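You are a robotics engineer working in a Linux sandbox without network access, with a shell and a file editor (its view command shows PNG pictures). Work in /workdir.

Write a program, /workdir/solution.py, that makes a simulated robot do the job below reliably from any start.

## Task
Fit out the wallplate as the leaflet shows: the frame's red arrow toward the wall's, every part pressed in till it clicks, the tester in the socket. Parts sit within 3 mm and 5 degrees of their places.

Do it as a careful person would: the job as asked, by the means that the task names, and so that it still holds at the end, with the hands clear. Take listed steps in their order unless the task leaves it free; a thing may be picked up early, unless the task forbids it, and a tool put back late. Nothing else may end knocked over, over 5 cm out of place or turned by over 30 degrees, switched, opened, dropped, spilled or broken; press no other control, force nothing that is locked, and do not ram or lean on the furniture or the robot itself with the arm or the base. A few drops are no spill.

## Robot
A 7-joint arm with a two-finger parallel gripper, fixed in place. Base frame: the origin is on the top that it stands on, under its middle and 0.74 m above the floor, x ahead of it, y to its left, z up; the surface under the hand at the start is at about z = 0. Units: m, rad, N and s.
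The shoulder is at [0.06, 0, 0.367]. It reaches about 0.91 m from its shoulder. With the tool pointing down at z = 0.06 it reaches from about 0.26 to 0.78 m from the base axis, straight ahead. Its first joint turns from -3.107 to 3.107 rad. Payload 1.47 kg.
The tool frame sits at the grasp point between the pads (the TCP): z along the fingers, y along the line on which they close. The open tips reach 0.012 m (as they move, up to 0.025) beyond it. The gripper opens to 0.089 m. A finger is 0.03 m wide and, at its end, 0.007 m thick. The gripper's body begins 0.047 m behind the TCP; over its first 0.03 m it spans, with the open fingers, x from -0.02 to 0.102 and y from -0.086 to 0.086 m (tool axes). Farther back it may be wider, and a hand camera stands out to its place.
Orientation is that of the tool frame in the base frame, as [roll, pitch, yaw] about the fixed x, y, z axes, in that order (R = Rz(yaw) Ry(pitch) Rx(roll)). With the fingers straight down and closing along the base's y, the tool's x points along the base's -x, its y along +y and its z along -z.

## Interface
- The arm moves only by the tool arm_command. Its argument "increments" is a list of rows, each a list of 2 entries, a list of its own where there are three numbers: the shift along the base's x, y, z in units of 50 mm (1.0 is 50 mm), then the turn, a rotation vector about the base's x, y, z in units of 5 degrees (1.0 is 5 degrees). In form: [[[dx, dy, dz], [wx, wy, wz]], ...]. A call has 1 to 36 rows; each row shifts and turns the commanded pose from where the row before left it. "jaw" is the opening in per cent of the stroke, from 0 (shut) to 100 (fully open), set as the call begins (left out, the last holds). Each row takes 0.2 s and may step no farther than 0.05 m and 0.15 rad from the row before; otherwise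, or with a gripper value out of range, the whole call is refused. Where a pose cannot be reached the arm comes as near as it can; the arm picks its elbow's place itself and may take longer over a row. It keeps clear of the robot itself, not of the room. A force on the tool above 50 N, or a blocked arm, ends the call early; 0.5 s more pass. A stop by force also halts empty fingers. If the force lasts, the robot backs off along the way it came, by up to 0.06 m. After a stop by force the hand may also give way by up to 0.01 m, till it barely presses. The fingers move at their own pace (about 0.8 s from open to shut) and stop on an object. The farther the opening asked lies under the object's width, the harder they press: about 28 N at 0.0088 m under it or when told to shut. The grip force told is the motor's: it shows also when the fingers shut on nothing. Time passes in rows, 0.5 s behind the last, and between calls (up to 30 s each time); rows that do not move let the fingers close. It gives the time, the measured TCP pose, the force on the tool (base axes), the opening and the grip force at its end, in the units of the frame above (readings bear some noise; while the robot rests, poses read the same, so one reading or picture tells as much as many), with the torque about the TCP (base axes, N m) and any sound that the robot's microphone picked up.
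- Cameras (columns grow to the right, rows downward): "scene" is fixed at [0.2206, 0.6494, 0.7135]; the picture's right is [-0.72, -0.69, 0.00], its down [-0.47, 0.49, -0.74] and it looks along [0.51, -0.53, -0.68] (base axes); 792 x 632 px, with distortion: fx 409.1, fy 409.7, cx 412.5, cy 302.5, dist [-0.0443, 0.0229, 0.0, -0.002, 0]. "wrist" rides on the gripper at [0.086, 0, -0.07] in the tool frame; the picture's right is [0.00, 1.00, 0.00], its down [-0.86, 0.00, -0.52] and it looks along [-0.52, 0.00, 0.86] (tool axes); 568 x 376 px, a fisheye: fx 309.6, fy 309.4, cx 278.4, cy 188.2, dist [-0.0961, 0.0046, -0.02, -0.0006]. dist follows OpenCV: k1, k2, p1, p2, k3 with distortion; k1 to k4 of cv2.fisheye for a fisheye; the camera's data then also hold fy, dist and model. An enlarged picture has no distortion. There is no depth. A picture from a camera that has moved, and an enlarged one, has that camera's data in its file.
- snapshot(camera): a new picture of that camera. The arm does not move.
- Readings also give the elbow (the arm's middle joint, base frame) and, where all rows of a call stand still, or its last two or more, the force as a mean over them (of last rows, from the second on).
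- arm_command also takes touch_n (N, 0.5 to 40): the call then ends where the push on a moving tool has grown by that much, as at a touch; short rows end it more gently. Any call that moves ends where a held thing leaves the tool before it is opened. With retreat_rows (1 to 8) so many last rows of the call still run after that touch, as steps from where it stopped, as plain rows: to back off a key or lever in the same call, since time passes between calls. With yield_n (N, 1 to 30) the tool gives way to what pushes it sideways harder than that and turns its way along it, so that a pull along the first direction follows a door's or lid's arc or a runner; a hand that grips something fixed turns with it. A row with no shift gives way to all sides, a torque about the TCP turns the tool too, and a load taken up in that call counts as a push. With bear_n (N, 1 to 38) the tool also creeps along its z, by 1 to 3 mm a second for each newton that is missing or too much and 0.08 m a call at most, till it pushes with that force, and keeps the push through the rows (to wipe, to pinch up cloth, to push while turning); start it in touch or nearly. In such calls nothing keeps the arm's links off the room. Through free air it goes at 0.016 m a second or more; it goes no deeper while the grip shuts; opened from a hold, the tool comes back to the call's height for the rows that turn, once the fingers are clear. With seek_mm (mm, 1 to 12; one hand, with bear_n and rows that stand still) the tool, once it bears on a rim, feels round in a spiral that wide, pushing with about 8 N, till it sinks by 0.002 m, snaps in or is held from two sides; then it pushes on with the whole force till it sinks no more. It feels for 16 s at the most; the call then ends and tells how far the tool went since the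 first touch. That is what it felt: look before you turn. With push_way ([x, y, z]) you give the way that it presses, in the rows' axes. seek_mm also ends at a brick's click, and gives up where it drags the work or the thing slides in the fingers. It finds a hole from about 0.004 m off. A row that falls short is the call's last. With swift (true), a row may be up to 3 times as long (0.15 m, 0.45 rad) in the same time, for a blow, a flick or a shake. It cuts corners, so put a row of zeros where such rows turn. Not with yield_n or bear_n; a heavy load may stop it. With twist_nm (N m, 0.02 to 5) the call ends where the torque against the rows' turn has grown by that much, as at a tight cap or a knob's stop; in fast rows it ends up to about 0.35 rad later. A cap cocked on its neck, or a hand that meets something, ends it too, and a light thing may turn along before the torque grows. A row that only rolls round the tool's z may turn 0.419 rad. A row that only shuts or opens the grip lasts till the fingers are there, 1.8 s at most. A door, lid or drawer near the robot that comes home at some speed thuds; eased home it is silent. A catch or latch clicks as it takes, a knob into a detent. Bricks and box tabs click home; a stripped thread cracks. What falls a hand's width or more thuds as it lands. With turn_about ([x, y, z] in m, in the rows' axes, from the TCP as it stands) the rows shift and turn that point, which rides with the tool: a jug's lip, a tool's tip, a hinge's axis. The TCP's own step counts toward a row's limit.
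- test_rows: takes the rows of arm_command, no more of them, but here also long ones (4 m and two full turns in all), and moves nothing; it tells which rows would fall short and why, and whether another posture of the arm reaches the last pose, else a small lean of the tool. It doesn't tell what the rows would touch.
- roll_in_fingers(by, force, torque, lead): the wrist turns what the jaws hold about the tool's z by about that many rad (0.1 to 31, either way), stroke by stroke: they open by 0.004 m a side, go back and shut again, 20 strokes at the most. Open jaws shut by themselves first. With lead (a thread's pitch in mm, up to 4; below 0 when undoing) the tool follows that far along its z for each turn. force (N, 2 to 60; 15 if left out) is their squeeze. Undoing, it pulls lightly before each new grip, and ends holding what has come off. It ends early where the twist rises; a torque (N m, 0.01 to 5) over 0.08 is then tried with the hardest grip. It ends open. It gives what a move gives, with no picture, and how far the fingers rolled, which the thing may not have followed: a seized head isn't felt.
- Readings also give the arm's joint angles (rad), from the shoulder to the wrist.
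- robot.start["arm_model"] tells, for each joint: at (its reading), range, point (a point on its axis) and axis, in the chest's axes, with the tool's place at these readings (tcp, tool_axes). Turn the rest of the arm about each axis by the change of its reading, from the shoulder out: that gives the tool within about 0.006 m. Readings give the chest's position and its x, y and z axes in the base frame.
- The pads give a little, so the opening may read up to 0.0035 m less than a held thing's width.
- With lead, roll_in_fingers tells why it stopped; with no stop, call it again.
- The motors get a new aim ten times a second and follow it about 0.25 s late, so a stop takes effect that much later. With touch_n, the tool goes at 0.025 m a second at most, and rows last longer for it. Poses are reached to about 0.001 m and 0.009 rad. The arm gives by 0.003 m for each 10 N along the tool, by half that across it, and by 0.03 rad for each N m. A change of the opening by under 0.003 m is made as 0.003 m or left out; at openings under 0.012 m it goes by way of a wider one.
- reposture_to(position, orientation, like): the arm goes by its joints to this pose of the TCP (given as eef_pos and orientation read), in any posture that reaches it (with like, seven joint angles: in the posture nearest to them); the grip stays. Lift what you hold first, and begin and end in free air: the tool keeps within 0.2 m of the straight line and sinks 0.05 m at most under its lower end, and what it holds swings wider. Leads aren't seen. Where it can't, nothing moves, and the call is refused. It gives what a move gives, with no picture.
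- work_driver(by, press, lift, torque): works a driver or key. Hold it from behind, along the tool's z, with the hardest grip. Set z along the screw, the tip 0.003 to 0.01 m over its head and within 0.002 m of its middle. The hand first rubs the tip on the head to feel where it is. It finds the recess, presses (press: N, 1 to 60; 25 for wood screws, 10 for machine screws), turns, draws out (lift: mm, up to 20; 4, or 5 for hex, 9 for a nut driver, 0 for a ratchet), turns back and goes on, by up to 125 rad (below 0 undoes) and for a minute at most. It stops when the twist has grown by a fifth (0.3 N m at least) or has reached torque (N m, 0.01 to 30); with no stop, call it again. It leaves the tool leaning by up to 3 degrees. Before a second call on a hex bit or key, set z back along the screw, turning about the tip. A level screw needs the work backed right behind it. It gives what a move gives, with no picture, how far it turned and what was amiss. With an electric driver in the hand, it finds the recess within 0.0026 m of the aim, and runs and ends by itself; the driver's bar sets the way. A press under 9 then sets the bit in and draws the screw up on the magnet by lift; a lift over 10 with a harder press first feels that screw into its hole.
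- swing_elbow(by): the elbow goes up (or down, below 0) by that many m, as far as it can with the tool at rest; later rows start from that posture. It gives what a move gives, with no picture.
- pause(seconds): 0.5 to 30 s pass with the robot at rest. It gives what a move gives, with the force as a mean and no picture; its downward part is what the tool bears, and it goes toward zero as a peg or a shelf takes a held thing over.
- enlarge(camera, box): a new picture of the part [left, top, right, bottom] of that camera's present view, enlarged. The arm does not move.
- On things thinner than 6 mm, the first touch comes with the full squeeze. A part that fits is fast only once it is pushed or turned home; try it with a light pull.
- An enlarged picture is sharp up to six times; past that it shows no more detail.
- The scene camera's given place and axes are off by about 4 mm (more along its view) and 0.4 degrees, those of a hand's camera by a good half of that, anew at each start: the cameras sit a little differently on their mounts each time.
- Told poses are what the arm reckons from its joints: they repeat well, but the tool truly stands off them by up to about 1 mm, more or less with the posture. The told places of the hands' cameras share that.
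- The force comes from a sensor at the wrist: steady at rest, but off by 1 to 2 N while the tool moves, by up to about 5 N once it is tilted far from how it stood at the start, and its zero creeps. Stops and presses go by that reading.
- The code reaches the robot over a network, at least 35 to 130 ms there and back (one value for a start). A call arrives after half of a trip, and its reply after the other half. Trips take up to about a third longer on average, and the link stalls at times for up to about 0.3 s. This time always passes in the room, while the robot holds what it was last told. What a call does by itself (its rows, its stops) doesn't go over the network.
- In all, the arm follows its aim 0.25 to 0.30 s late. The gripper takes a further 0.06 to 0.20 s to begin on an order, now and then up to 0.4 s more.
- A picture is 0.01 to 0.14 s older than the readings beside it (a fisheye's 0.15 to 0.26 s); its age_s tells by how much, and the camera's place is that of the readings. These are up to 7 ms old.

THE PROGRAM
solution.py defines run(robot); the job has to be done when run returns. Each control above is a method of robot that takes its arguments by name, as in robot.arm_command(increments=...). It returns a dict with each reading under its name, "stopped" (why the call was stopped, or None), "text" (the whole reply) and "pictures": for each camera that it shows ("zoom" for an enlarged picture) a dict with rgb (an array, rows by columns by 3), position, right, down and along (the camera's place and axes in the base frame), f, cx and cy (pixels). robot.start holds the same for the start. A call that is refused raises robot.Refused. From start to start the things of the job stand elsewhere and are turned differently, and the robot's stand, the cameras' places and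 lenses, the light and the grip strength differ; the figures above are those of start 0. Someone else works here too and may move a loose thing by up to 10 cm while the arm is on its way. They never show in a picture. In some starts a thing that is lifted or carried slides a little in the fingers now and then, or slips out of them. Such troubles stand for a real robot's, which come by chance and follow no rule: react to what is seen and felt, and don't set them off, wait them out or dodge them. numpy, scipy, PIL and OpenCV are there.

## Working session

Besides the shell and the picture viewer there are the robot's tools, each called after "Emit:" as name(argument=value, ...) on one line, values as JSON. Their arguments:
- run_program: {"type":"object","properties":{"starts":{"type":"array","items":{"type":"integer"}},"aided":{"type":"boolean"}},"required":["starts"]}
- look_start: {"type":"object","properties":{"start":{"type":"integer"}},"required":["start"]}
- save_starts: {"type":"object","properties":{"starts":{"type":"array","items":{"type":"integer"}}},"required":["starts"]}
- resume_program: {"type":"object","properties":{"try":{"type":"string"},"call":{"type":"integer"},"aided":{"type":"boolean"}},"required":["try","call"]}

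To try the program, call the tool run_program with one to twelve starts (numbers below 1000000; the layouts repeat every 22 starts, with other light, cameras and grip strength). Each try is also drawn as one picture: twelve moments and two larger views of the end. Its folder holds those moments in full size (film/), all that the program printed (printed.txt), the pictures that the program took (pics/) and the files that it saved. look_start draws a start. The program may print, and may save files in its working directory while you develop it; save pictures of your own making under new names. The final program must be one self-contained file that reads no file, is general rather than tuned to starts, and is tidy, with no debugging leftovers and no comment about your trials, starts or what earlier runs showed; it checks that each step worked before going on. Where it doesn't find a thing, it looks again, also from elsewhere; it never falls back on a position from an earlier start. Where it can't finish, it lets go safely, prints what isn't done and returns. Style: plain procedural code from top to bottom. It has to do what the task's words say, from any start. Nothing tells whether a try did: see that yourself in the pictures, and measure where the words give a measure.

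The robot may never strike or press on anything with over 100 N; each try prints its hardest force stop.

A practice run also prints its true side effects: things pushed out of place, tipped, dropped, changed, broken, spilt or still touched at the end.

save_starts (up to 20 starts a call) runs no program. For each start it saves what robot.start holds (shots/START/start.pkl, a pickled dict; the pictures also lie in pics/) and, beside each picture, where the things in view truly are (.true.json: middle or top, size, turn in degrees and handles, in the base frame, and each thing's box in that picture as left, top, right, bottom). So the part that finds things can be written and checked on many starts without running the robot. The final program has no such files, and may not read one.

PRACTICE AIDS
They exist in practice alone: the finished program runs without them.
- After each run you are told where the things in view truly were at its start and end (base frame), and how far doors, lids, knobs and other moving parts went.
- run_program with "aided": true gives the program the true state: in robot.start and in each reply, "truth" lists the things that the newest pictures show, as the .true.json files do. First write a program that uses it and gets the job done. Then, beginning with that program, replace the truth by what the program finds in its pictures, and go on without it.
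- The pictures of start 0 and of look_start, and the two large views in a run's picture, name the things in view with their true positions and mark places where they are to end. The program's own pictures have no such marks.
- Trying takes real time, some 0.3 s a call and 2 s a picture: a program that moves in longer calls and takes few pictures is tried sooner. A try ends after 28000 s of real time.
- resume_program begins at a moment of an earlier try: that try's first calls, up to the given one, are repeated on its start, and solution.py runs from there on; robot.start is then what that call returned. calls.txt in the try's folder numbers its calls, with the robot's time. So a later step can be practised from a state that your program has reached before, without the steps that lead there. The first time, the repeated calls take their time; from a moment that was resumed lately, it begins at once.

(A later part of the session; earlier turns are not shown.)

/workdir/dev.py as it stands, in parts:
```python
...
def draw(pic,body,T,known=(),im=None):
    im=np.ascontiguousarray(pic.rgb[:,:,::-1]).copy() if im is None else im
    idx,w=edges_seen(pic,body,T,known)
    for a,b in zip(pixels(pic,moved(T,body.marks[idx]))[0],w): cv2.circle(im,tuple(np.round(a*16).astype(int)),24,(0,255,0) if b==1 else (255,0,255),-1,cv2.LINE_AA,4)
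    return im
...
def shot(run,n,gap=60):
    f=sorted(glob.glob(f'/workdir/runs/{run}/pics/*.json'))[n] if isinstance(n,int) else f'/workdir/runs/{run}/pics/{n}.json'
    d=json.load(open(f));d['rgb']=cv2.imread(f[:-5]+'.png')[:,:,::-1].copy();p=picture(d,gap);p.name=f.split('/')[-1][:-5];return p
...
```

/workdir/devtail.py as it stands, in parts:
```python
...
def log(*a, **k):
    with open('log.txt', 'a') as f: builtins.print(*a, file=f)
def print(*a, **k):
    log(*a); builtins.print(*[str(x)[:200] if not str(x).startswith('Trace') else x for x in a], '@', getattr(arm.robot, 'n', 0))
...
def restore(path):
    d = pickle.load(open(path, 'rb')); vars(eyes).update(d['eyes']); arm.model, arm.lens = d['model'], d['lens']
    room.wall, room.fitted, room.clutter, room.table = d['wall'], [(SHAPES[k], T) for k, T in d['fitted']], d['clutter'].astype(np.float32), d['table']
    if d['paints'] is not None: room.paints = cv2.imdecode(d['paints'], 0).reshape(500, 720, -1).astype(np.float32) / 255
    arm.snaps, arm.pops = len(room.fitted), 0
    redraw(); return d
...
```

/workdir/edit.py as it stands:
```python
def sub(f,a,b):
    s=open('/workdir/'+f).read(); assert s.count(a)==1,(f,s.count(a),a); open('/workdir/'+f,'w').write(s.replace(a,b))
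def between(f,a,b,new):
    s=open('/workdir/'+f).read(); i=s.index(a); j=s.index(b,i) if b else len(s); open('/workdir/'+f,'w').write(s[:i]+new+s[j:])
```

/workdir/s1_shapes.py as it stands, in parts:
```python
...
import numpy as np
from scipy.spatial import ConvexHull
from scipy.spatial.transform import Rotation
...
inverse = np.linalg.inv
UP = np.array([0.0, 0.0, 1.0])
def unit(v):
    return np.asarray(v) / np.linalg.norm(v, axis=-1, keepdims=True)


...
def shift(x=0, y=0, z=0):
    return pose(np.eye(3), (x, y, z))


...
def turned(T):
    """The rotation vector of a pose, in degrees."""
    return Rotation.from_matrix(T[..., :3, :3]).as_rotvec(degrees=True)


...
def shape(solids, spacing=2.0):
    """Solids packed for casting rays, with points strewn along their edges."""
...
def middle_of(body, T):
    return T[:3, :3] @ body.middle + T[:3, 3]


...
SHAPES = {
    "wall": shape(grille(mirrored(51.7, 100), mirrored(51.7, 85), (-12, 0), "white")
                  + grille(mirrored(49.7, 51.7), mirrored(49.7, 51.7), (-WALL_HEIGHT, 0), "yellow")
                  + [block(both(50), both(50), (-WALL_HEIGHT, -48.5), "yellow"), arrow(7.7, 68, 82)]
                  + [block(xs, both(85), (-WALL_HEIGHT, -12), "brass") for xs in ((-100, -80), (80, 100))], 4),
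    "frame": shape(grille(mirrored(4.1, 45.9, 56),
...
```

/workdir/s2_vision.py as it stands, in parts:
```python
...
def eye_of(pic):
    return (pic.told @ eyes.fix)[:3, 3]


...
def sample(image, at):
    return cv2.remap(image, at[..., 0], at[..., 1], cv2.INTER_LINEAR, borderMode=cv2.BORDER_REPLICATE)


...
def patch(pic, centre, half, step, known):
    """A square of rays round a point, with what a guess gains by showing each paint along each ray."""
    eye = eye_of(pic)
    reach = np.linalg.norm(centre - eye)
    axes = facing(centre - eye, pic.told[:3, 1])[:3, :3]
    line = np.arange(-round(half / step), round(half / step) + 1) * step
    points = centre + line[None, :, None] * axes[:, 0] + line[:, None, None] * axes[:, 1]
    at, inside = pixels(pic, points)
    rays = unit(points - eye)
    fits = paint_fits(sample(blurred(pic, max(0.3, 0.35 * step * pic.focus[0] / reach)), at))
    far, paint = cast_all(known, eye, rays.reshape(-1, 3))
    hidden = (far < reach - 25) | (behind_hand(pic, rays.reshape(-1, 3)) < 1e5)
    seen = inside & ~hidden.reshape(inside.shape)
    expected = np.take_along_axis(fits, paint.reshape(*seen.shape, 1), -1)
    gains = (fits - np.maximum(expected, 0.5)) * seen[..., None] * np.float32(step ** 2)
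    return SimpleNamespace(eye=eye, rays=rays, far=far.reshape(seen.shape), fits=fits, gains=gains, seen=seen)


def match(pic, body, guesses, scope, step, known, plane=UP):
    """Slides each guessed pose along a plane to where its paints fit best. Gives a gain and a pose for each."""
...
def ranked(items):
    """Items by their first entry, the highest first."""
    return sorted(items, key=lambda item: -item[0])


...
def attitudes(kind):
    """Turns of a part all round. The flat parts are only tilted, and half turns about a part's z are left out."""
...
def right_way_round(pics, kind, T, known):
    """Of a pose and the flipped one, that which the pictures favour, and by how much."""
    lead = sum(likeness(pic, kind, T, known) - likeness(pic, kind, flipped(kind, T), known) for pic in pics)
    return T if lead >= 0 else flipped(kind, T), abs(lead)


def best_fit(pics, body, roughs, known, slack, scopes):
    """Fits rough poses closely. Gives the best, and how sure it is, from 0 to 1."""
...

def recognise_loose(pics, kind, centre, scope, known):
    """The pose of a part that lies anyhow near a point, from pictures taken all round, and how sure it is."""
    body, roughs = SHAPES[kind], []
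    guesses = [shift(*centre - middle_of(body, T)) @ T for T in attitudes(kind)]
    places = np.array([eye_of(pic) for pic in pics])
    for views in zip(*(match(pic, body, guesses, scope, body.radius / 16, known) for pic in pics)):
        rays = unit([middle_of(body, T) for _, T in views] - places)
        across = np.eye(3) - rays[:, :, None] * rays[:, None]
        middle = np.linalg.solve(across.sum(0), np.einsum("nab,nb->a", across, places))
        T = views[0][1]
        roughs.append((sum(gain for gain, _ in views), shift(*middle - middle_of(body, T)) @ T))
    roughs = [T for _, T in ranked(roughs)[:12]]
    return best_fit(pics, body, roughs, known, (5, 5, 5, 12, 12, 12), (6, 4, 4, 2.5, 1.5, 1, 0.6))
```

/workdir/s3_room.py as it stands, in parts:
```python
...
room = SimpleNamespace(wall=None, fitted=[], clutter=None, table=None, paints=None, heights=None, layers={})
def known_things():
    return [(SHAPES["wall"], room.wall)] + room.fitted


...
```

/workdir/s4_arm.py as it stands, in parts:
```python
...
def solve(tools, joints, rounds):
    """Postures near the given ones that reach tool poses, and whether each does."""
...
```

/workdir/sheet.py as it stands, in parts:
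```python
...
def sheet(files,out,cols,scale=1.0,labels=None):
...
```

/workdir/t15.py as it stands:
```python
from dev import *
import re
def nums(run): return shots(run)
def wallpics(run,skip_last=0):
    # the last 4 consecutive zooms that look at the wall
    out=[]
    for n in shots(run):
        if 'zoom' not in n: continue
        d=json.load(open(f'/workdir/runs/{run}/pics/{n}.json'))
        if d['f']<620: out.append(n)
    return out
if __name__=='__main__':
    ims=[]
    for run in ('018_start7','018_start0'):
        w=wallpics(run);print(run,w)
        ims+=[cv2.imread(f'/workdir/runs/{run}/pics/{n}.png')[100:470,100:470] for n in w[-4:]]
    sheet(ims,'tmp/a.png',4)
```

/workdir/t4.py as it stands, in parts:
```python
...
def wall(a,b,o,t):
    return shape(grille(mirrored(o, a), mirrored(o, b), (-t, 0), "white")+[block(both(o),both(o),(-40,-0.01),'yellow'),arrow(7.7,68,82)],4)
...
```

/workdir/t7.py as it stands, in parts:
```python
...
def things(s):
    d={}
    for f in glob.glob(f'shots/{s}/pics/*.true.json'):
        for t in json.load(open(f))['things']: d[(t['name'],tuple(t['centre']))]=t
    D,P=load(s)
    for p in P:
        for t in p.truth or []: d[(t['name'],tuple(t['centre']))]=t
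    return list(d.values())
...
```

```bash
cd /workdir && cat s6_job.py
```

```text
# ---------------------------------------------------------------- finding things

SURE, LIKELY = 0.45, 0.25
BOX_FLOOR = -48.5


def go_to_best(tools, costs, margin=15):
    """Travels to the cheapest of these tool poses that can be reached, and tells whether there was one."""
    clear = hand_clear(tools, arm.gap, margin)
    if not clear.any():
        return False
    tools = tools[clear]
    joints, strains = postures(tools[:, None])
    costs = np.array(costs)[clear] + strains
    for best in np.argsort(costs)[:3]:
        if np.isfinite(costs[best]) and find_way(joints[best]):
            travel(tools[best], joints[best])
            return True
    return False


def overlook(azimuth, radius, height):
    """A wide picture from high up: straight down, or back toward the robot when close to it. None if out of reach."""
    eye = moved(shift(x=60) @ turn(z=azimuth), np.array([(radius, 0, height)]))[0]
    if room.wall is not None:
        eye -= room.wall[:3, 1] * max(0, (eye - room.wall[:3, 3]) @ room.wall[:3, 1] - 170)
    tools = [shift(*eye) @ turn(z=azimuth + aside) @ turn(y=-31 * (radius > 400)) @ turn(x=180) @ shift(*-CAMERA[:3, 3])
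             for aside in (0, 20, -20)]
    if not go_to_best(np.array(tools), (0, 1, 1)):
        return None
    return snapshot()


def look_at(centre, half, earlier=(), slant=15, side=UP):
    """An enlarged picture round a point, at about a slant from a side and unlike the earlier ones; or None."""
    outward = shift(*centre) @ turn(z=heading(centre - 60 * X))
    tools = np.array([outward @ turn(x=aside, y=-lean) @ turn(z=roll) @ turn(x=180) @ shift(-25, 0, -90 - 0.6 * half)
                      for lean in (-20, 0, 20, 40, 55) for aside in (-25, 0, 25) for roll in range(0, 360, 45)])
    cameras = tools @ CAMERA
    costs = ((np.degrees(np.arccos(unit(cameras[:, :3, 3] - centre) @ unit(side))) - slant) / 15) ** 2
    for pic in earlier:
        costs += 5 * np.exp(-(np.linalg.norm(turned(inverse(pic.told) @ cameras), axis=1) / 60) ** 2)
    return close_up(centre, half) if go_to_best(tools, costs) else None


def views_round(centre, half):
    """Enlarged pictures of the space round a point, from all round."""
    pics = []
    for _ in range(4):
        pics.append(look_at(centre, half, pics, slant=20))
        if pics[-1] is None:
            raise RuntimeError("there is no place to look from")
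    return pics


def wall_in(pic):
    """The wall's rough pose in a wide picture, by its yellow box, and how well it fits."""
    prepare(pic)
    fits, seen = shown(pic, pic.fits, GRID + 35 * UP)
    yellow = cv2.GaussianBlur(fits[..., PAINT["yellow"]] * seen, (0, 0), 30 / CELL)
    places = sorted(GRID[(yellow >= grown(yellow, 80)) & (yellow > 0.2)], key=lambda place: -under(yellow, place))
    found = [item for place in places[:4]
             for item in match(pic, SHAPES["wall"], guesses_at("wall", place, rests("wall")), 40, 5, [])]
    gain, T = max(found, key=lambda item: item[0], default=(0, None))
    return T, gain / (200 * 170)


def find_wall():
    """Finds the wall, and fits its pose and the camera's mount to close views from all round."""
    ahead = heading(arm.tool[:3, 3] - 60 * X)
    for aside in (0, 40, -40, 80, -80):
        pic = overlook(ahead + aside, 480, 500)
        if pic is None:
            continue
        balance_white(pic)
        T, fit = wall_in(pic)
        if fit > 0.15:
            break
    else:
        raise RuntimeError("the wall is nowhere to be seen")
    first = [close_up(T[:3, 3], 160)]
    room.wall = right_way_round(first, "wall", recognise(first, "wall", [T], 15, [])[0], [])[0]
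    assume_clutter()
    pics = views_round(room.wall[:3, 3], 130)
    T, outline = refine(first + pics, SHAPES["wall"], room.wall, [], (5, 5, 0.03, 0.05, 0.05, 5), (5, 3, 2, 1.2, 0.8),
                        calibrate=True)
    room.wall = right_way_round(first + pics, "wall", T, [])[0]
    log("wall", room.wall[:3, 3].round(1), turned(room.wall).round(2), round(fit, 2), round(outline, 2), eyes.fix[:3, 3].round(1), turned(eyes.fix).round(2))  # DEV
    if outline < 0.2:
        raise RuntimeError("the wall could not be measured")


def survey():
    """Maps the top round the wall."""
    ahead = heading(room.wall[:3, 3] - 60 * X)
    open_to(STROKE)
    pics = [overlook(ahead + aside, radius, 420) for aside, radius in
            ((-45, 370), (0, 370), (45, 370), (40, 480), (22, 620), (0, 550), (-25, 550), (-40, 480))]
    log("  survey", [pic is not None for pic in pics].count(True))  # DEV
    map_room([pic for pic in pics if pic is not None])


def forget(kind, T, pic):
    """Clears a part off the map, with whatever the picture shows to be bare top round it."""
    near = np.linalg.norm(GRID[..., :2] - middle_of(SHAPES[kind], T)[:2], axis=-1) < SHAPES[kind].radius + 35
    prepare(pic)
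    hidden = np.zeros_like(near)
    hidden[near] = cast(SHAPES[kind], T, eye_of(pic), unit(GRID[near] - eye_of(pic)))[1] >= 0
    gone = grown(hidden | (footprint(SHAPES[kind], T) > 0), 5) > 0
    gone[near] |= bare_at([pic], GRID[near])
    room.clutter[gone] = 0
    room.paints[gone] = np.eye(len(PAINTS))[PAINT["top"]]
    redraw()


def checked(pics, kind, T, quality):
    """A recognised pose and how sure it is: not at all if another module fits there better."""
    rivals = MODULES if kind in MODULES else [kind]
    best = max(rivals, key=lambda rival: sum(judge(pic, SHAPES[rival], T, known_things())[0] for pic in pics))
    log("  identify", kind, best, round(quality, 2), T[:3, 3].round(1), turned(T).round(0))  # DEV
    return T, quality * (best == kind)


def identify(pics, kind, guesses, scope):
    return checked(pics, kind, *recognise(pics, kind, guesses, scope, known_things()))


def keyed(kind, T, pics):
    """Turns a part's pose the right way round, where that matters, with more pictures till it is plain."""
    if kind not in ("frame", "tester", "knob") and (kind != "red" or T[2, 2] < 0.9):
        return T
    ends = T[:3, 2] * (1, 1, 0)
    for side in (UP - ends, UP + ends, UP - ends, None):
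        T, margin = right_way_round(pics, kind, T, known_things())
        log("  margin", round(margin))  # DEV
        if margin > 22 or side is None:
            return T
        if pic := look_at(T[:3, 3], SHAPES[kind].radius + 30, pics, 10, side):
            pics = pics + [pic]
            T = refine(pics, SHAPES[kind], T, known_things(), (2, 2, 0.1, 0.2, 0.2, 2), (2, 1, 0.6))[0]


def examine(kind, place):
    """Looks for a part that rests at a place on the top, from elsewhere too if in doubt. Gives its pose, or None."""
    pics = []
    while len(pics) < 3 and (pic := look_at(place + 12 * UP, SHAPES[kind].radius + 30, pics)):
        T, quality = identify([pic], kind, guesses_at(kind, place, rests(kind)), 20)
        if quality > SURE:
            forget(kind, T, pic)
            return keyed(kind, T, [pic])
        if quality < LIKELY:
            break
        pics.append(pic)
    return None


def search_round(kind, centre, scope):
    """Looks from all round for a part that may have fallen anyhow near a point. Gives its pose, or None."""
    pics = views_round(centre, SHAPES[kind].radius + scope)
    T, quality = checked(pics, kind, *recognise_loose(pics, kind, centre, scope, known_things()))
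    if quality < SURE:
        return None
    forget(kind, T, pics[0])
    return keyed(kind, T, pics)


def find(kind):
    """Goes through the likely places on the map till it finds a part."""
    places = likely_places(kind, rests(kind), 8)
    for place in places:
        if (T := examine(kind, place)) is not None:
            return T
    for place in places[:3]:
        if (T := search_round(kind, place + 20 * UP, 35)) is not None:
            return T
    raise RuntimeError(f"the {kind} part was not found")


def find_in_box():
    """The kind and pose of a part that lies in the wall's box, or None."""
    pics, floor = views_round(room.wall[:3, 3], 70), room.wall[:3, 3] + BOX_FLOOR * UP
    T, quality, kind = max(((*identify(pics, kind, guesses_at(kind, floor, rests(kind)), 35), kind)
                            for kind in (*MODULES, "tester", "knob")), key=lambda item: item[1])
    return (kind, T) if quality > LIKELY else None


# ---------------------------------------------------------------- handling

DOWN = [0, 0, -1]


def seen_in_hand(held):
    """The held part's pose in the tool frame as a new picture shows it, and the share of its outline that agrees."""
    body, T = SHAPES[held.kind], arm.tool @ held.seen
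    pic = close_up(middle_of(body, T), body.radius + 15)
    T, outline = refine([pic], body, T, known_things(), (3, 0.5, 1.5, 0.5, 5, 1), (4, 2.5, 1.5, 1, 0.6),
                        arm.tool[:3, :3])
    return inverse(arm.tool) @ T, outline


def release(gap):
    """Opens the fingers and draws them back, slowly at first."""
    arm.held = None
    open_to(gap)
    follow([backed(arm.tool, distance) for distance in (1, 2, 4, 6, 9, 15, 30, 50, BACK_OFF)])


def pick(kind, T, grasp):
    """Takes a part after a last look at it, notes how it sits between the fingers, and lifts it."""
    body, width = SHAPES[kind], grasp.pinch.width
    open_to(grasp.gap)
    travel(backed(grasp.tool, BACK_OFF), grasp.joints)
    seen, quality = identify([close_up(middle_of(body, T), body.radius + 20)], kind, [T], 10)
    if quality < LIKELY:
        raise RuntimeError(f"the {kind} part is no longer where it was")
    T = pose(T[:3, :3], seen[:3, 3]) if kind == "knob" and abs(T[2, 2]) > 0.99 else seen
    tool = T @ grasp.grip
    slide(tool, step=5, touch_n=4)
    if distance_from(tool) > 3:
        release(grasp.gap)
        raise RuntimeError(f"the fingers met something on their way to the {kind} part")
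    stand_still(6, jaw=0)
    if not (15 if grasp.pinch.rough else max(width - 4, 1.5)) < arm.gap < width + 2:
        release(grasp.gap)
        raise RuntimeError(f"the fingers did not close on the {kind} part as they should")
    place = inverse(arm.tool) @ T
    place[1, 3] = inverse(grasp.grip)[1, 3]
    held = SimpleNamespace(kind=kind, width=arm.gap, grasp=grasp, lay=T, pose=place, seen=place)
    held.seen, held.outline = seen_in_hand(held)
    log("  picked", round(arm.gap, 1), "of", round(width, 1), (arm.tool - tool)[:3, 3].round(1), "bias", (held.seen - held.pose)[:3, 3].round(1), turned(held.seen @ inverse(held.pose)).round(1), round(held.outline, 2))  # DEV
    arm.held = held
    slide(raised(arm.tool, LIFT))


def check_hold():
    """Follows a small shift of the part between the fingers. Tells whether it still sits well enough."""
    held = arm.held
    seen, outline = seen_in_hand(held)
    now = seen @ inverse(held.seen) @ held.pose
    drift = np.linalg.norm((inverse(now) - held.grasp.grip)[:3, 3])
    log("  hold", round(outline, 2), (now - held.pose)[:3, 3].round(1), turned(now @ inverse(held.pose)).round(1))  # DEV
    if outline < 0.5 * held.outline or drift > 5 or np.linalg.norm(turned(now @ held.grasp.grip)) > 8:
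        return False
    held.pose, held.seen = now, seen
    return True


def set_down(move):
    """Lowers the held part at the move's goal till it touches, and lets go."""
    travel(move.run[0], move.joints)
    if not move.grasp.pinch.rough:
        check_hold()
    tool = move.goal @ inverse(arm.held.pose)
    slide(raised(tool, 40))
    slide(raised(tool, -8), step=2, touch_n=2)
    log("  set", (arm.tool - tool)[:3, 3].round(1))  # DEV
    release(move.gap)


def push_home(forces):
    """Pushes down harder and harder till there is a click, and eases off. Tells whether there was one."""
    snaps = arm.snaps
    for force in forces:
        if arm.snaps == snaps:
            stand_still(10, bear_n=force, push_way=DOWN)
            log("  push", force, (inverse(room.wall) @ arm.tool)[:3, 3].round(1), arm.snaps - snaps)  # DEV
    stand_still(8, bear_n=2, push_way=DOWN)
    return arm.snaps > snaps


def insert(move, seat):
    """Feels the held part into its seat, pushes it as far as is good for it, and lets go."""
    travel(move.run[0], move.joints)
    for _ in range(2):
        if not check_hold():
            raise RuntimeError(f"the {seat.kind} part has slid in the fingers")
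        tool = move.goal @ inverse(arm.held.pose)
        off = lambda: (inverse(room.wall)[:3, :3] @ (arm.tool - tool)[:3, 3]).round(1)  # DEV
        slide(raised(tool, seat.entry + 8))
        hook("hover", seat)  # DEV
        slide(raised(tool, seat.short), step=2, touch_n=3)
        log("  touch", off())  # DEV
        for _ in range(2):
            if arm.tool[2, 3] - tool[2, 3] > seat.rim:
                stand_still(5, bear_n=5, seek_mm=3, push_way=DOWN)
                log("  seek", off())  # DEV
        if arm.tool[2, 3] - tool[2, 3] < seat.rim and np.hypot(*(arm.tool - tool)[:2, 3]) < 5:
            if seat.forces:
                push_home(seat.forces)
                log("  eased", off())  # DEV
            return release(arm.held.width + seat.play)
        slide(raised(arm.tool, seat.entry + 15))
    raise RuntimeError(f"the {seat.kind} part would not go into its seat")


def touch_down(point, lines, gap):
    """Sets the fingertips on a point, closing along one of some lines. Gives how far above it they touch, or None."""
    open_to(gap)
    tools = np.array([backed(facing(-Z, line, point), tip_reach(gap) + 35) for line in lines])
    if not go_to_best(tools, np.zeros(len(tools)), margin=2.5):
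        return None
    level = arm.tool[2, 3] - 35
    slide(raised(arm.tool, -37), step=2, touch_n=3)
    log("  down", round(arm.tool[2, 3] - level, 1))  # DEV
    return arm.tool[2, 3] - level


def press(seat):
    """Presses a part that lies in its seat home with the fingertips. If it sticks, they rub it round a little."""
    place, line, gap = seat.press
    height = touch_down((room.wall @ seat.pose @ shift(*place))[:3, 3],
                        [sign * room.wall[:3, :3] @ line for sign in both(1)], gap)
    if height is not None and height < seat.rim and not push_home([20]):
        spiral = [shift(*turn(z=60 * k)[:3, 0] * min(1 + k / 6, 3, 24 - k)) @ arm.tool for k in range(25)]
        follow(spiral, bear_n=4, push_way=DOWN)
        push_home([20, 30, 38])
    release(gap)


def drag(kind, T, goal):
    """Draws a part along under the shut fingertips till its middle is over a goal."""
    corners = moved(T, SHAPES[kind].corners)
    top = corners[corners[:, 2] > corners[:, 2].max() - 1.5].mean(0)
    if touch_down(top, [turn(z=angle)[:3, 0] for angle in range(0, 360, 45)], 0) is not None:
        slide(shift(*(goal - middle_of(SHAPES[kind], T))[:2]) @ arm.tool, step=1.5, bear_n=4, push_way=DOWN)
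    release(0)


def free_hand():
    """Lifts the hand, and puts what it holds down at a free spot, lying as it did."""
    slide(raised(arm.tool, np.clip(200 - arm.tool[2, 3], 0, LIFT)))
    if held := arm.held:
        moves = resting_moves(held.kind, [held.grasp], grounded(SHAPES[held.kind], held.lay), arm.tool[:3, 3])
        if not moves:
            raise RuntimeError(f"there is no place to put the {held.kind} part down")
        set_down(moves[0])


# ---------------------------------------------------------------- the job

def seat_for(kind, place, entry, rim, press, turns=(0, 180), short=-1, forces=(20, 30), play=9):
    """Where a part ends on the wall, the turns that it may have there, and how it goes in.

    Heights are over that place: the part may first touch at entry, is in its seat below rim, and is lowered
    to short. It is pushed with the forces and let go with some play between the fingers. Press is the place
    for the fingertips on it, the line on which they close, and their opening.
    """
    return SimpleNamespace(kind=kind, pose=shift(*place), entry=entry, rim=rim, press=press, turns=turns, short=short,
                           forces=forces, play=play)


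def slot_for(kind, column, row):
    return seat_for(kind, (25 * column, 24.4 * row, 2.5), 31, 6, ((0, 5, 8.5), X, 26),
                    turns=(0,) if kind == "red" else (0, 180), play=9 if column < 0 else 3.5)


STEPS = [
    seat_for("frame", (0, 0, 2.5), 10, 5, ((0, 0, 0), Y, 80), turns=(0,)),
    slot_for("black", -1, -1), slot_for("yellow", -1, 0), slot_for("white", -1, 1),
    slot_for("red", 1, -1), slot_for("white", 1, 0), slot_for("blue", 1, 1),
    seat_for("cover", (0, 0, 11), 20, 14, ((0, 0, 0), Y, 85), short=10.5, forces=()),
    seat_for("tester", (25, -24.4, 3), 28, 17.2, ((0, 0, 45), X, 12), turns=(0,), forces=(8,)),
    seat_for("knob", (25, 24.4, 12), 10, 5, ((0, 0, 15), Y, 0), turns=range(0, 360, 45)),
]


def in_seat(seat, T):
    """Whether a part at pose T lies in its seat, though perhaps not yet home."""
    off = inverse(room.wall @ seat.pose) @ T
    angles = [np.linalg.norm(turned(off @ turn(z=angle))) for angle in seat.turns]
    upright = off[2, 2] > 0.98 if seat.kind == "knob" else min(angles) < 10
    return upright and np.hypot(*off[:2, 3]) < 3 and off[2, 3] < seat.rim


def bring(seat, T):
    """Takes a part from pose T into its seat, with as many regrips as it needs."""
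    kind = seat.kind
    for _ in range(6):
        move = next_move(kind, T, seat)
        if move is None:
            raise RuntimeError(f"there is no way to take the {kind} part")
        log("  move", move.fits, round(move.cost, 1), "lean", round(lean_of(move.grasp.tool)), round(lean_of(move.run[1])), "gap", round(move.grasp.gap, 1), move.goal[:3, 3].round())  # DEV
        pick(kind, T, move.grasp)
        if move.fits:
            return insert(move, seat)
        set_down(move)
        T = examine(kind, move.goal[:3, 3] * (1, 1, 0))
        if T is None:
            raise RuntimeError(f"the {kind} part is not where it was set down")
    raise RuntimeError(f"the {kind} part could not be turned to fit")


def clear_box():
    """Takes out whatever lies in the wall's box, first drawing it to the middle if it lies too near a side."""
    for _ in range(5):
        if not (found := find_in_box()):
            return
        kind, T = found
        move = next_move(kind, T, next(seat for seat in STEPS if seat.kind == kind), aside=True)
        log("  box", kind, move and round(move.cost, 1), (inverse(room.wall) @ T @ shift(*SHAPES[kind].middle))[:3, 3].round(1))  # DEV
        if move is None or move.cost > 6:
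            drag(kind, T, room.wall[:3, 3])
        else:
            pick(kind, T, move.grasp)
            set_down(move)
            survey()
    raise RuntimeError("the wall's box could not be cleared")


def all_home():
    """Whether the clicks that were heard, less those undone, account for one part more than is fitted."""
    return arm.snaps - arm.pops > len(room.fitted)


def fit(seat):
    """Fits a part, starting afresh after each trouble. An earlier part that springs out is pressed home again."""
    snaps, pops = arm.snaps, arm.pops
    for attempt in range(10):
        try:
            T = None
            if attempt:
                free_hand()
                survey()
                T = search_round(seat.kind, room.wall[:3, 3] + 20 * UP, 100)
            if T is not None and in_seat(seat, T):
                press(seat)
            if T is None and seat is STEPS[0]:
                clear_box()
            if arm.snaps == snaps:
                bring(seat, find(seat.kind) if T is None else T)
            for other in STEPS[len(room.fitted)::-1]:
                if not all_home() and (other is seat or arm.pops > pops):
                    press(other)
        except (RuntimeError, arm.robot.Refused) as trouble:
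            print(f"Trouble with the {seat.kind} part: {trouble}.")
        if all_home():
            room.fitted.append((SHAPES[seat.kind], room.wall @ seat.pose))
            return redraw()
    raise RuntimeError(f"the {seat.kind} part did not click home")


def run(robot):
    arm.robot = robot
    read_model(robot.start)
    note(robot.start)
    assume_clutter()
    try:
        slide(raised(arm.tool, max(0, 340 - arm.tool[2, 3])))
        find_wall()
        survey()
        for seat in STEPS:
            checkpoint(seat)  # DEV
            fit(seat)
        print("The wallplate is fitted out.")
    except (RuntimeError, robot.Refused) as trouble:
        print(f"Stopped: {trouble}. Not fitted:", ", ".join(seat.kind for seat in STEPS[len(room.fitted):]))
    free_hand()
```

```bash
cd /workdir && cat t20.py dev.py edit.py lg.sh; nproc; free -g
```

```text
from t15 import *
ims=[]
for run,st,kind,sets in (('018_start7',5,'white',[['796','802','810','814'],['1192','1198','1207','1211']]),('018_start0',9,'knob',[['1171','1177','1185','1189']]),('018_start8',7,'cover',None)):
    restore(f'runs/{run}/state{st}.pkl')
    if sets is None:
        w=[n[:-5] for n in wallpics(run)];print(w[-40:]);continue
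    for S in sets:
        pics=[shot(run,n+'_zoom',88) for n in S];t=time.time()
        T,q=recognise_loose(pics,kind,room.wall[:3,3]+20*UP,100,known_things())
        T,m=right_way_round(pics,kind,T,known_things())
        L=inverse(room.wall)@T
        print(run,round(q,2),round(m),L[:3,3].round(1),turned(L).round(),middle_of(SHAPES[kind],T).round(1),round(time.time()-t,1))
        ims+=[draw(p,SHAPES[kind],T,known_things())[130:430,130:430] for p in pics]
sheet(ims,'tmp/a.png',4)
import os;os.environ['OPENBLAS_NUM_THREADS']='1'
import pickle,time,sys,glob,json
exec(''.join(open(f).read() for f in sorted(glob.glob('/workdir/s[0-9]_*.py'))))
from sheet import sheet
KIND={'grey support frame':'frame','white cover plate':'cover','white dimmer knob':'knob','orange socket tester':'tester','white switch module':'white','blue dimmer module':'blue','yellow bell push module':'yellow','black aerial module':'black','red socket module':'red'}
SETS=(0,3,5,8,10,11,12,13,15,18,20,21)
def load(s):
    D=pickle.load(open(f'/workdir/runs/013_start{s}/pics.pkl','rb'));D['W'][:3,3]*=1000
    P=[]
    for p in D['pics']:
        q=picture(p,p['width']*1000);q.tag=p['tag'];q.thing=p.get('thing');q.truth=p.get('truth');P.append(q)
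    return D,P
def draw(pic,body,T,known=(),im=None):
    im=np.ascontiguousarray(pic.rgb[:,:,::-1]).copy() if im is None else im
    idx,w=edges_seen(pic,body,T,known)
    for a,b in zip(pixels(pic,moved(T,body.marks[idx]))[0],w): cv2.circle(im,tuple(np.round(a*16).astype(int)),24,(0,255,0) if b==1 else (255,0,255),-1,cv2.LINE_AA,4)
    return im
COL=np.array([(0,110,0),(30,30,30),(150,120,120),(255,255,255),(0,0,255),(0,128,255),(0,255,255),(255,0,0),(60,110,150)],np.uint8)
def labels(pic): return COL[paint_fits(blurred(pic,1)).argmax(-1)]
exec(open('/workdir/devtail.py').read().split('real_run')[0])
log=lambda *a,**k: builtins.print(*a)
print=builtins.print
def shot(run,n,gap=60):
    f=sorted(glob.glob(f'/workdir/runs/{run}/pics/*.json'))[n] if isinstance(n,int) else f'/workdir/runs/{run}/pics/{n}.json'
    d=json.load(open(f));d['rgb']=cv2.imread(f[:-5]+'.png')[:,:,::-1].copy();p=picture(d,gap);p.name=f.split('/')[-1][:-5];return p
def shots(run,lo=0,hi=9999): return [f.split('/')[-1][:-5] for f in sorted(glob.glob(f'/workdir/runs/{run}/pics/*.json'),key=lambda f:int(f.split('/')[-1].split('_')[0])) if 'true' not in f and lo<=int(f.split('/')[-1].split('_')[0])<=hi]
def sub(f,a,b):
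    s=open('/workdir/'+f).read(); assert s.count(a)==1,(f,s.count(a),a); open('/workdir/'+f,'w').write(s.replace(a,b))
def between(f,a,b,new):
    s=open('/workdir/'+f).read(); i=s.index(a); j=s.index(b,i) if b else len(s); open('/workdir/'+f,'w').write(s[:i]+new+s[j:])
#!/bin/bash
grep -v "STOP.*it sank" $1/${2:-log.txt} | sed 's/stopped in row [0-9]*: //; s/the force on the tool changed.*got/T/; s/it sank and.*measured one/S/; s/None//g; s/  */ /g' | cut -c1-120
2
               total        used        free      shared  buff/cache   available
Mem:               3           0           3           0           0           3
Swap:              0           0           0
```

```bash
cd /workdir && cat t15.py && cat > t21.py <<'EOF'
from t15 import *
ims=[]
for run,st,S in (('018_start7',5,['796','802','810','814']),('018_start0',9,['1171','1177','1185','1189']),('018_start8',7,['855','861','870','875'])):
    restore(f'runs/{run}/state{st}.pkl')
    pics=[shot(run,n+'_zoom',88) for n in S]
    ims+=[np.ascontiguousarray(p.rgb[:,:,::-1])[84:484,84:484] for p in pics]
sheet(ims,'tmp/a.png',4)
EOF
python3 t21.py
```

```text
from dev import *
import re
def nums(run): return shots(run)
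def wallpics(run,skip_last=0):
    # the last 4 consecutive zooms that look at the wall
    out=[]
    for n in shots(run):
        if 'zoom' not in n: continue
        d=json.load(open(f'/workdir/runs/{run}/pics/{n}.json'))
        if d['f']<620: out.append(n)
    return out
if __name__=='__main__':
    ims=[]
    for run in ('018_start7','018_start0'):
        w=wallpics(run);print(run,w)
        ims+=[cv2.imread(f'/workdir/runs/{run}/pics/{n}.png')[100:470,100:470] for n in w[-4:]]
    sheet(ims,'tmp/a.png',4)
```

View /workdir/tmp/a.png

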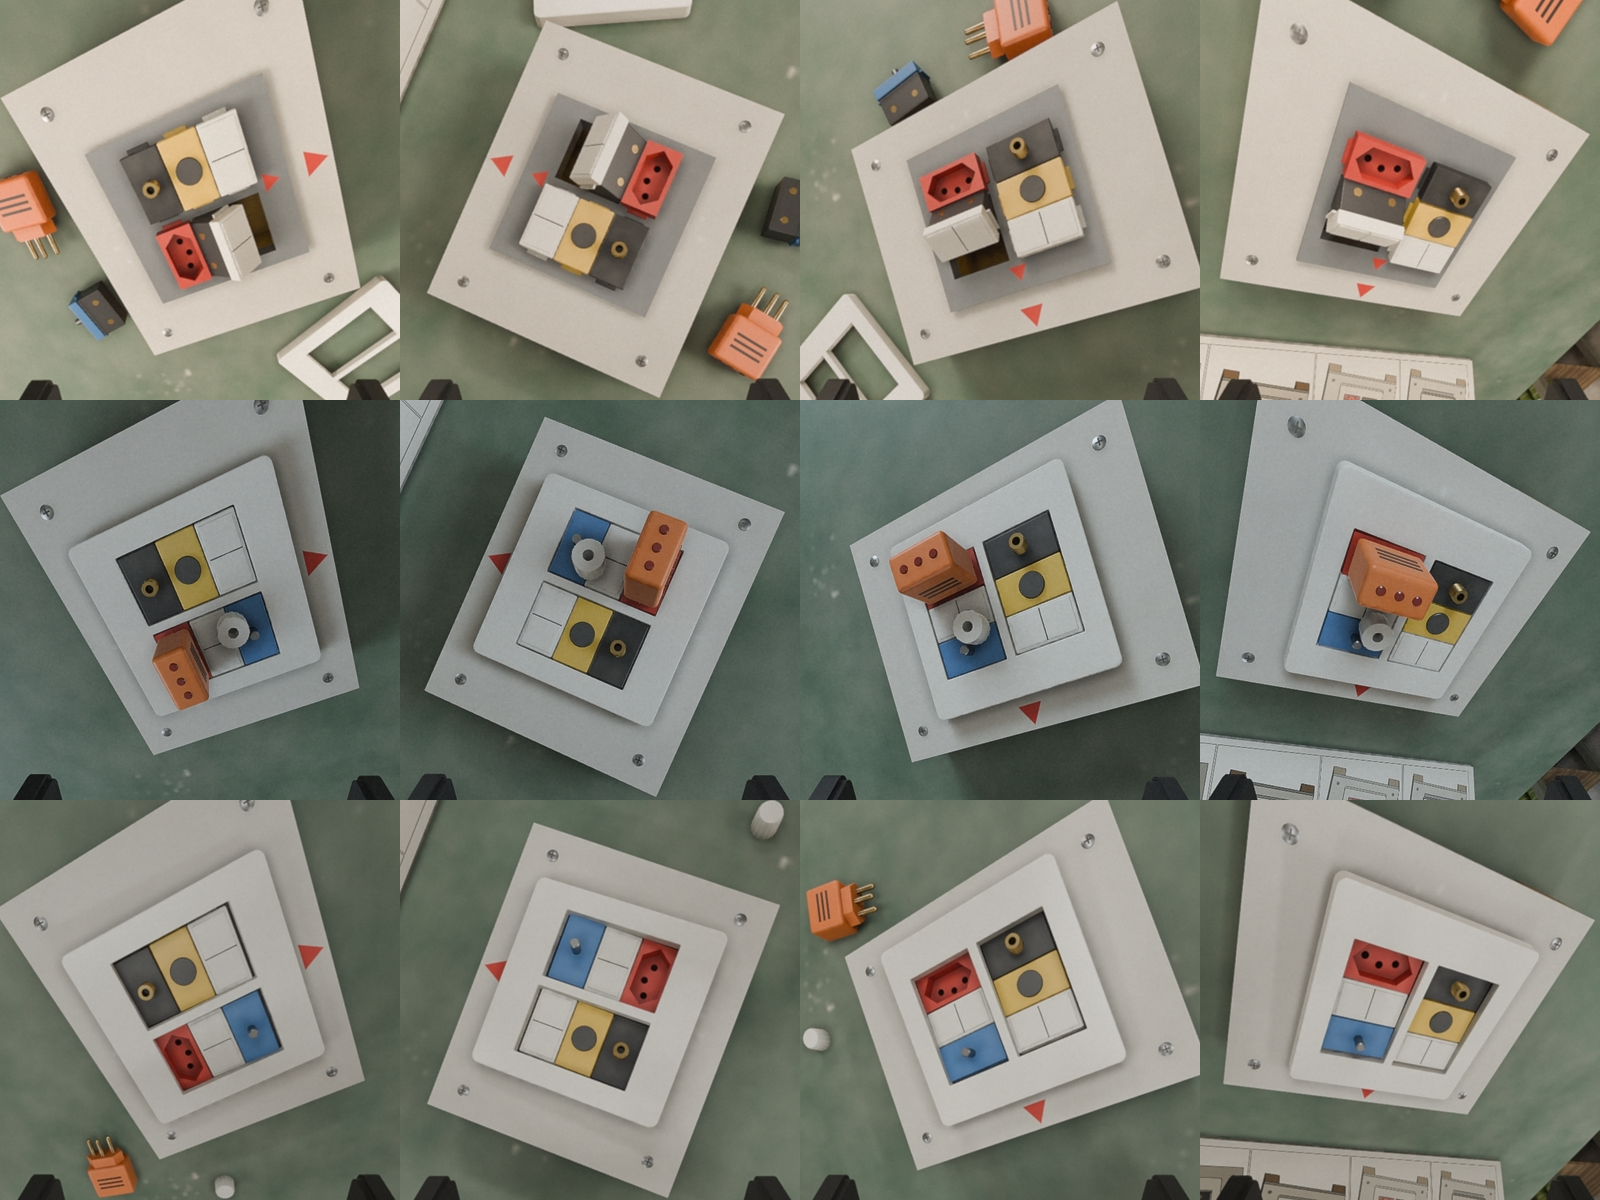

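```bash
cd /workdir && cat > /tmp/ed.py <<'EOF'
exec(open('/workdir/edit.py').read())
between('s2_vision.py','def recognise_loose',None,'''def strange_places(pics, body, centre, scope, known):
    """The places near a point at which all the pictures show a body's paints, and not those of the known things."""
    line = np.arange(-scope, scope + 1, 4.0)
    points = centre + np.stack(np.meshgrid(line, line, np.arange(4 - centre[2], 36, 4), indexing="ij"), -1)
    gains = []
    for pic in pics:
        view = patch(pic, centre, 1.5 * scope, 1.5, known)
        at = view.locate(points).reshape(len(line), -1, 2)
        gain, far = (sample(np.float32(values), at).reshape(points.shape[:3])
                     for values in (view.gains[..., body.paints[:-1]].max(-1), view.far))
        gains.append(np.maximum(gain, 0) * (np.linalg.norm(points - view.eye, axis=-1) < far))
    bulk = ndimage.gaussian_filter(np.sort(gains, axis=0)[:2].mean(0), body.radius / 12, mode="constant")
    peaks = (bulk == ndimage.maximum_filter(bulk, 9)) & (bulk > max(0.3 * bulk.max(), 1e-3))
    log("  strange", np.sort(bulk[peaks])[::-1].round(3))  # DEV
    return points[peaks][np.argsort(-bulk[peaks])[:3]]


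def recognise_loose(pics, kind, centre, known):
    """The pose of a part that lies anyhow about a point, from pictures taken all round, and how sure it is."""
    body, roughs = SHAPES[kind], []
    guesses = [shift(*centre - middle_of(body, T)) @ T for T in attitudes(kind)]
    places = np.array([eye_of(pic) for pic in pics])
    for views in zip(*(match(pic, body, guesses, 0.6 * body.radius, body.radius / 16, known) for pic in pics)):
        rays = unit([middle_of(body, T) for _, T in views] - places)
        across = np.eye(3) - rays[:, :, None] * rays[:, None]
        middle = np.linalg.solve(across.sum(0), np.einsum("nab,nb->a", across, places))
        T = views[0][1]
        roughs.append((sum(gain for gain, _ in views), shift(*middle - middle_of(body, T)) @ T))
    roughs = [T for _, T in ranked(roughs)[:12]]
    return best_fit(pics, body, roughs, known, (5, 5, 5, 12, 12, 12), (6, 4, 4, 2.5, 1.5, 1, 0.6))
''')
sub('s2_vision.py','''    return SimpleNamespace(eye=eye, rays=rays, far=far.reshape(seen.shape), fits=fits, gains=gains, seen=seen)
''','''
    def locate(places):
        local = (places - eye) @ axes
        return np.float32(local[..., :2] / local[..., 2:] * reach / step + len(line) // 2)

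    return SimpleNamespace(eye=eye, rays=rays, far=far.reshape(seen.shape), fits=fits, gains=gains, seen=seen,
                           locate=locate)
''')
sub('s1_shapes.py','from scipy.spatial import ConvexHull','from scipy import ndimage\nfrom scipy.spatial import ConvexHull')
EOF
python3 /tmp/ed.py; cat > t20.py <<'EOF'
from t15 import *
ims=[]
for run,st,kind,S in (('018_start7',5,'white',['796','802','810','814']),('018_start0',9,'knob',['1171','1177','1185','1189']),('018_start8',7,'cover',['855','861','870','875'])):
    restore(f'runs/{run}/state{st}.pkl')
    pics=[shot(run,n+'_zoom',88) for n in S];t=time.time()
    P=strange_places(pics,SHAPES[kind],room.wall[:3,3]+20*UP,100,known_things());print(P.round(),round(time.time()-t,1))
    T,q=recognise_loose(pics,kind,P[0],known_things())
    T,m=right_way_round(pics,kind,T,known_things())
    L=inverse(room.wall)@T
    print(run,round(q,2),round(m),L[:3,3].round(1),turned(L).round(),middle_of(SHAPES[kind],T).round(1),round(time.time()-t,1))
    ims+=[draw(p,SHAPES[kind],T,known_things())[130:430,130:430] for p in pics]
sheet(ims,'tmp/a.png',4)
EOF
python3 t20.py
```

```text
  strange [0.508]
[[479. 165.  52.]] 0.4
018_start7 0.59 0 [25.   9.4 16.9] [  -1.  -66. -167.] [480.6 163.5  64.9] 15.8
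  strange [0.712]
[[495. 161.  72.]] 0.5
018_start0 0.85 583 [16.5 13.2 26.3] [179.   8.   1.] [492.2 163.7  71.4] 3.8
  strange [0.057]
[[550. 220.  68.]] 0.3
018_start8 0.76 0 [-0.3  1.6 15. ] [  -1.   -6. -180.] [566.8 182.9  62. ] 5.4
```

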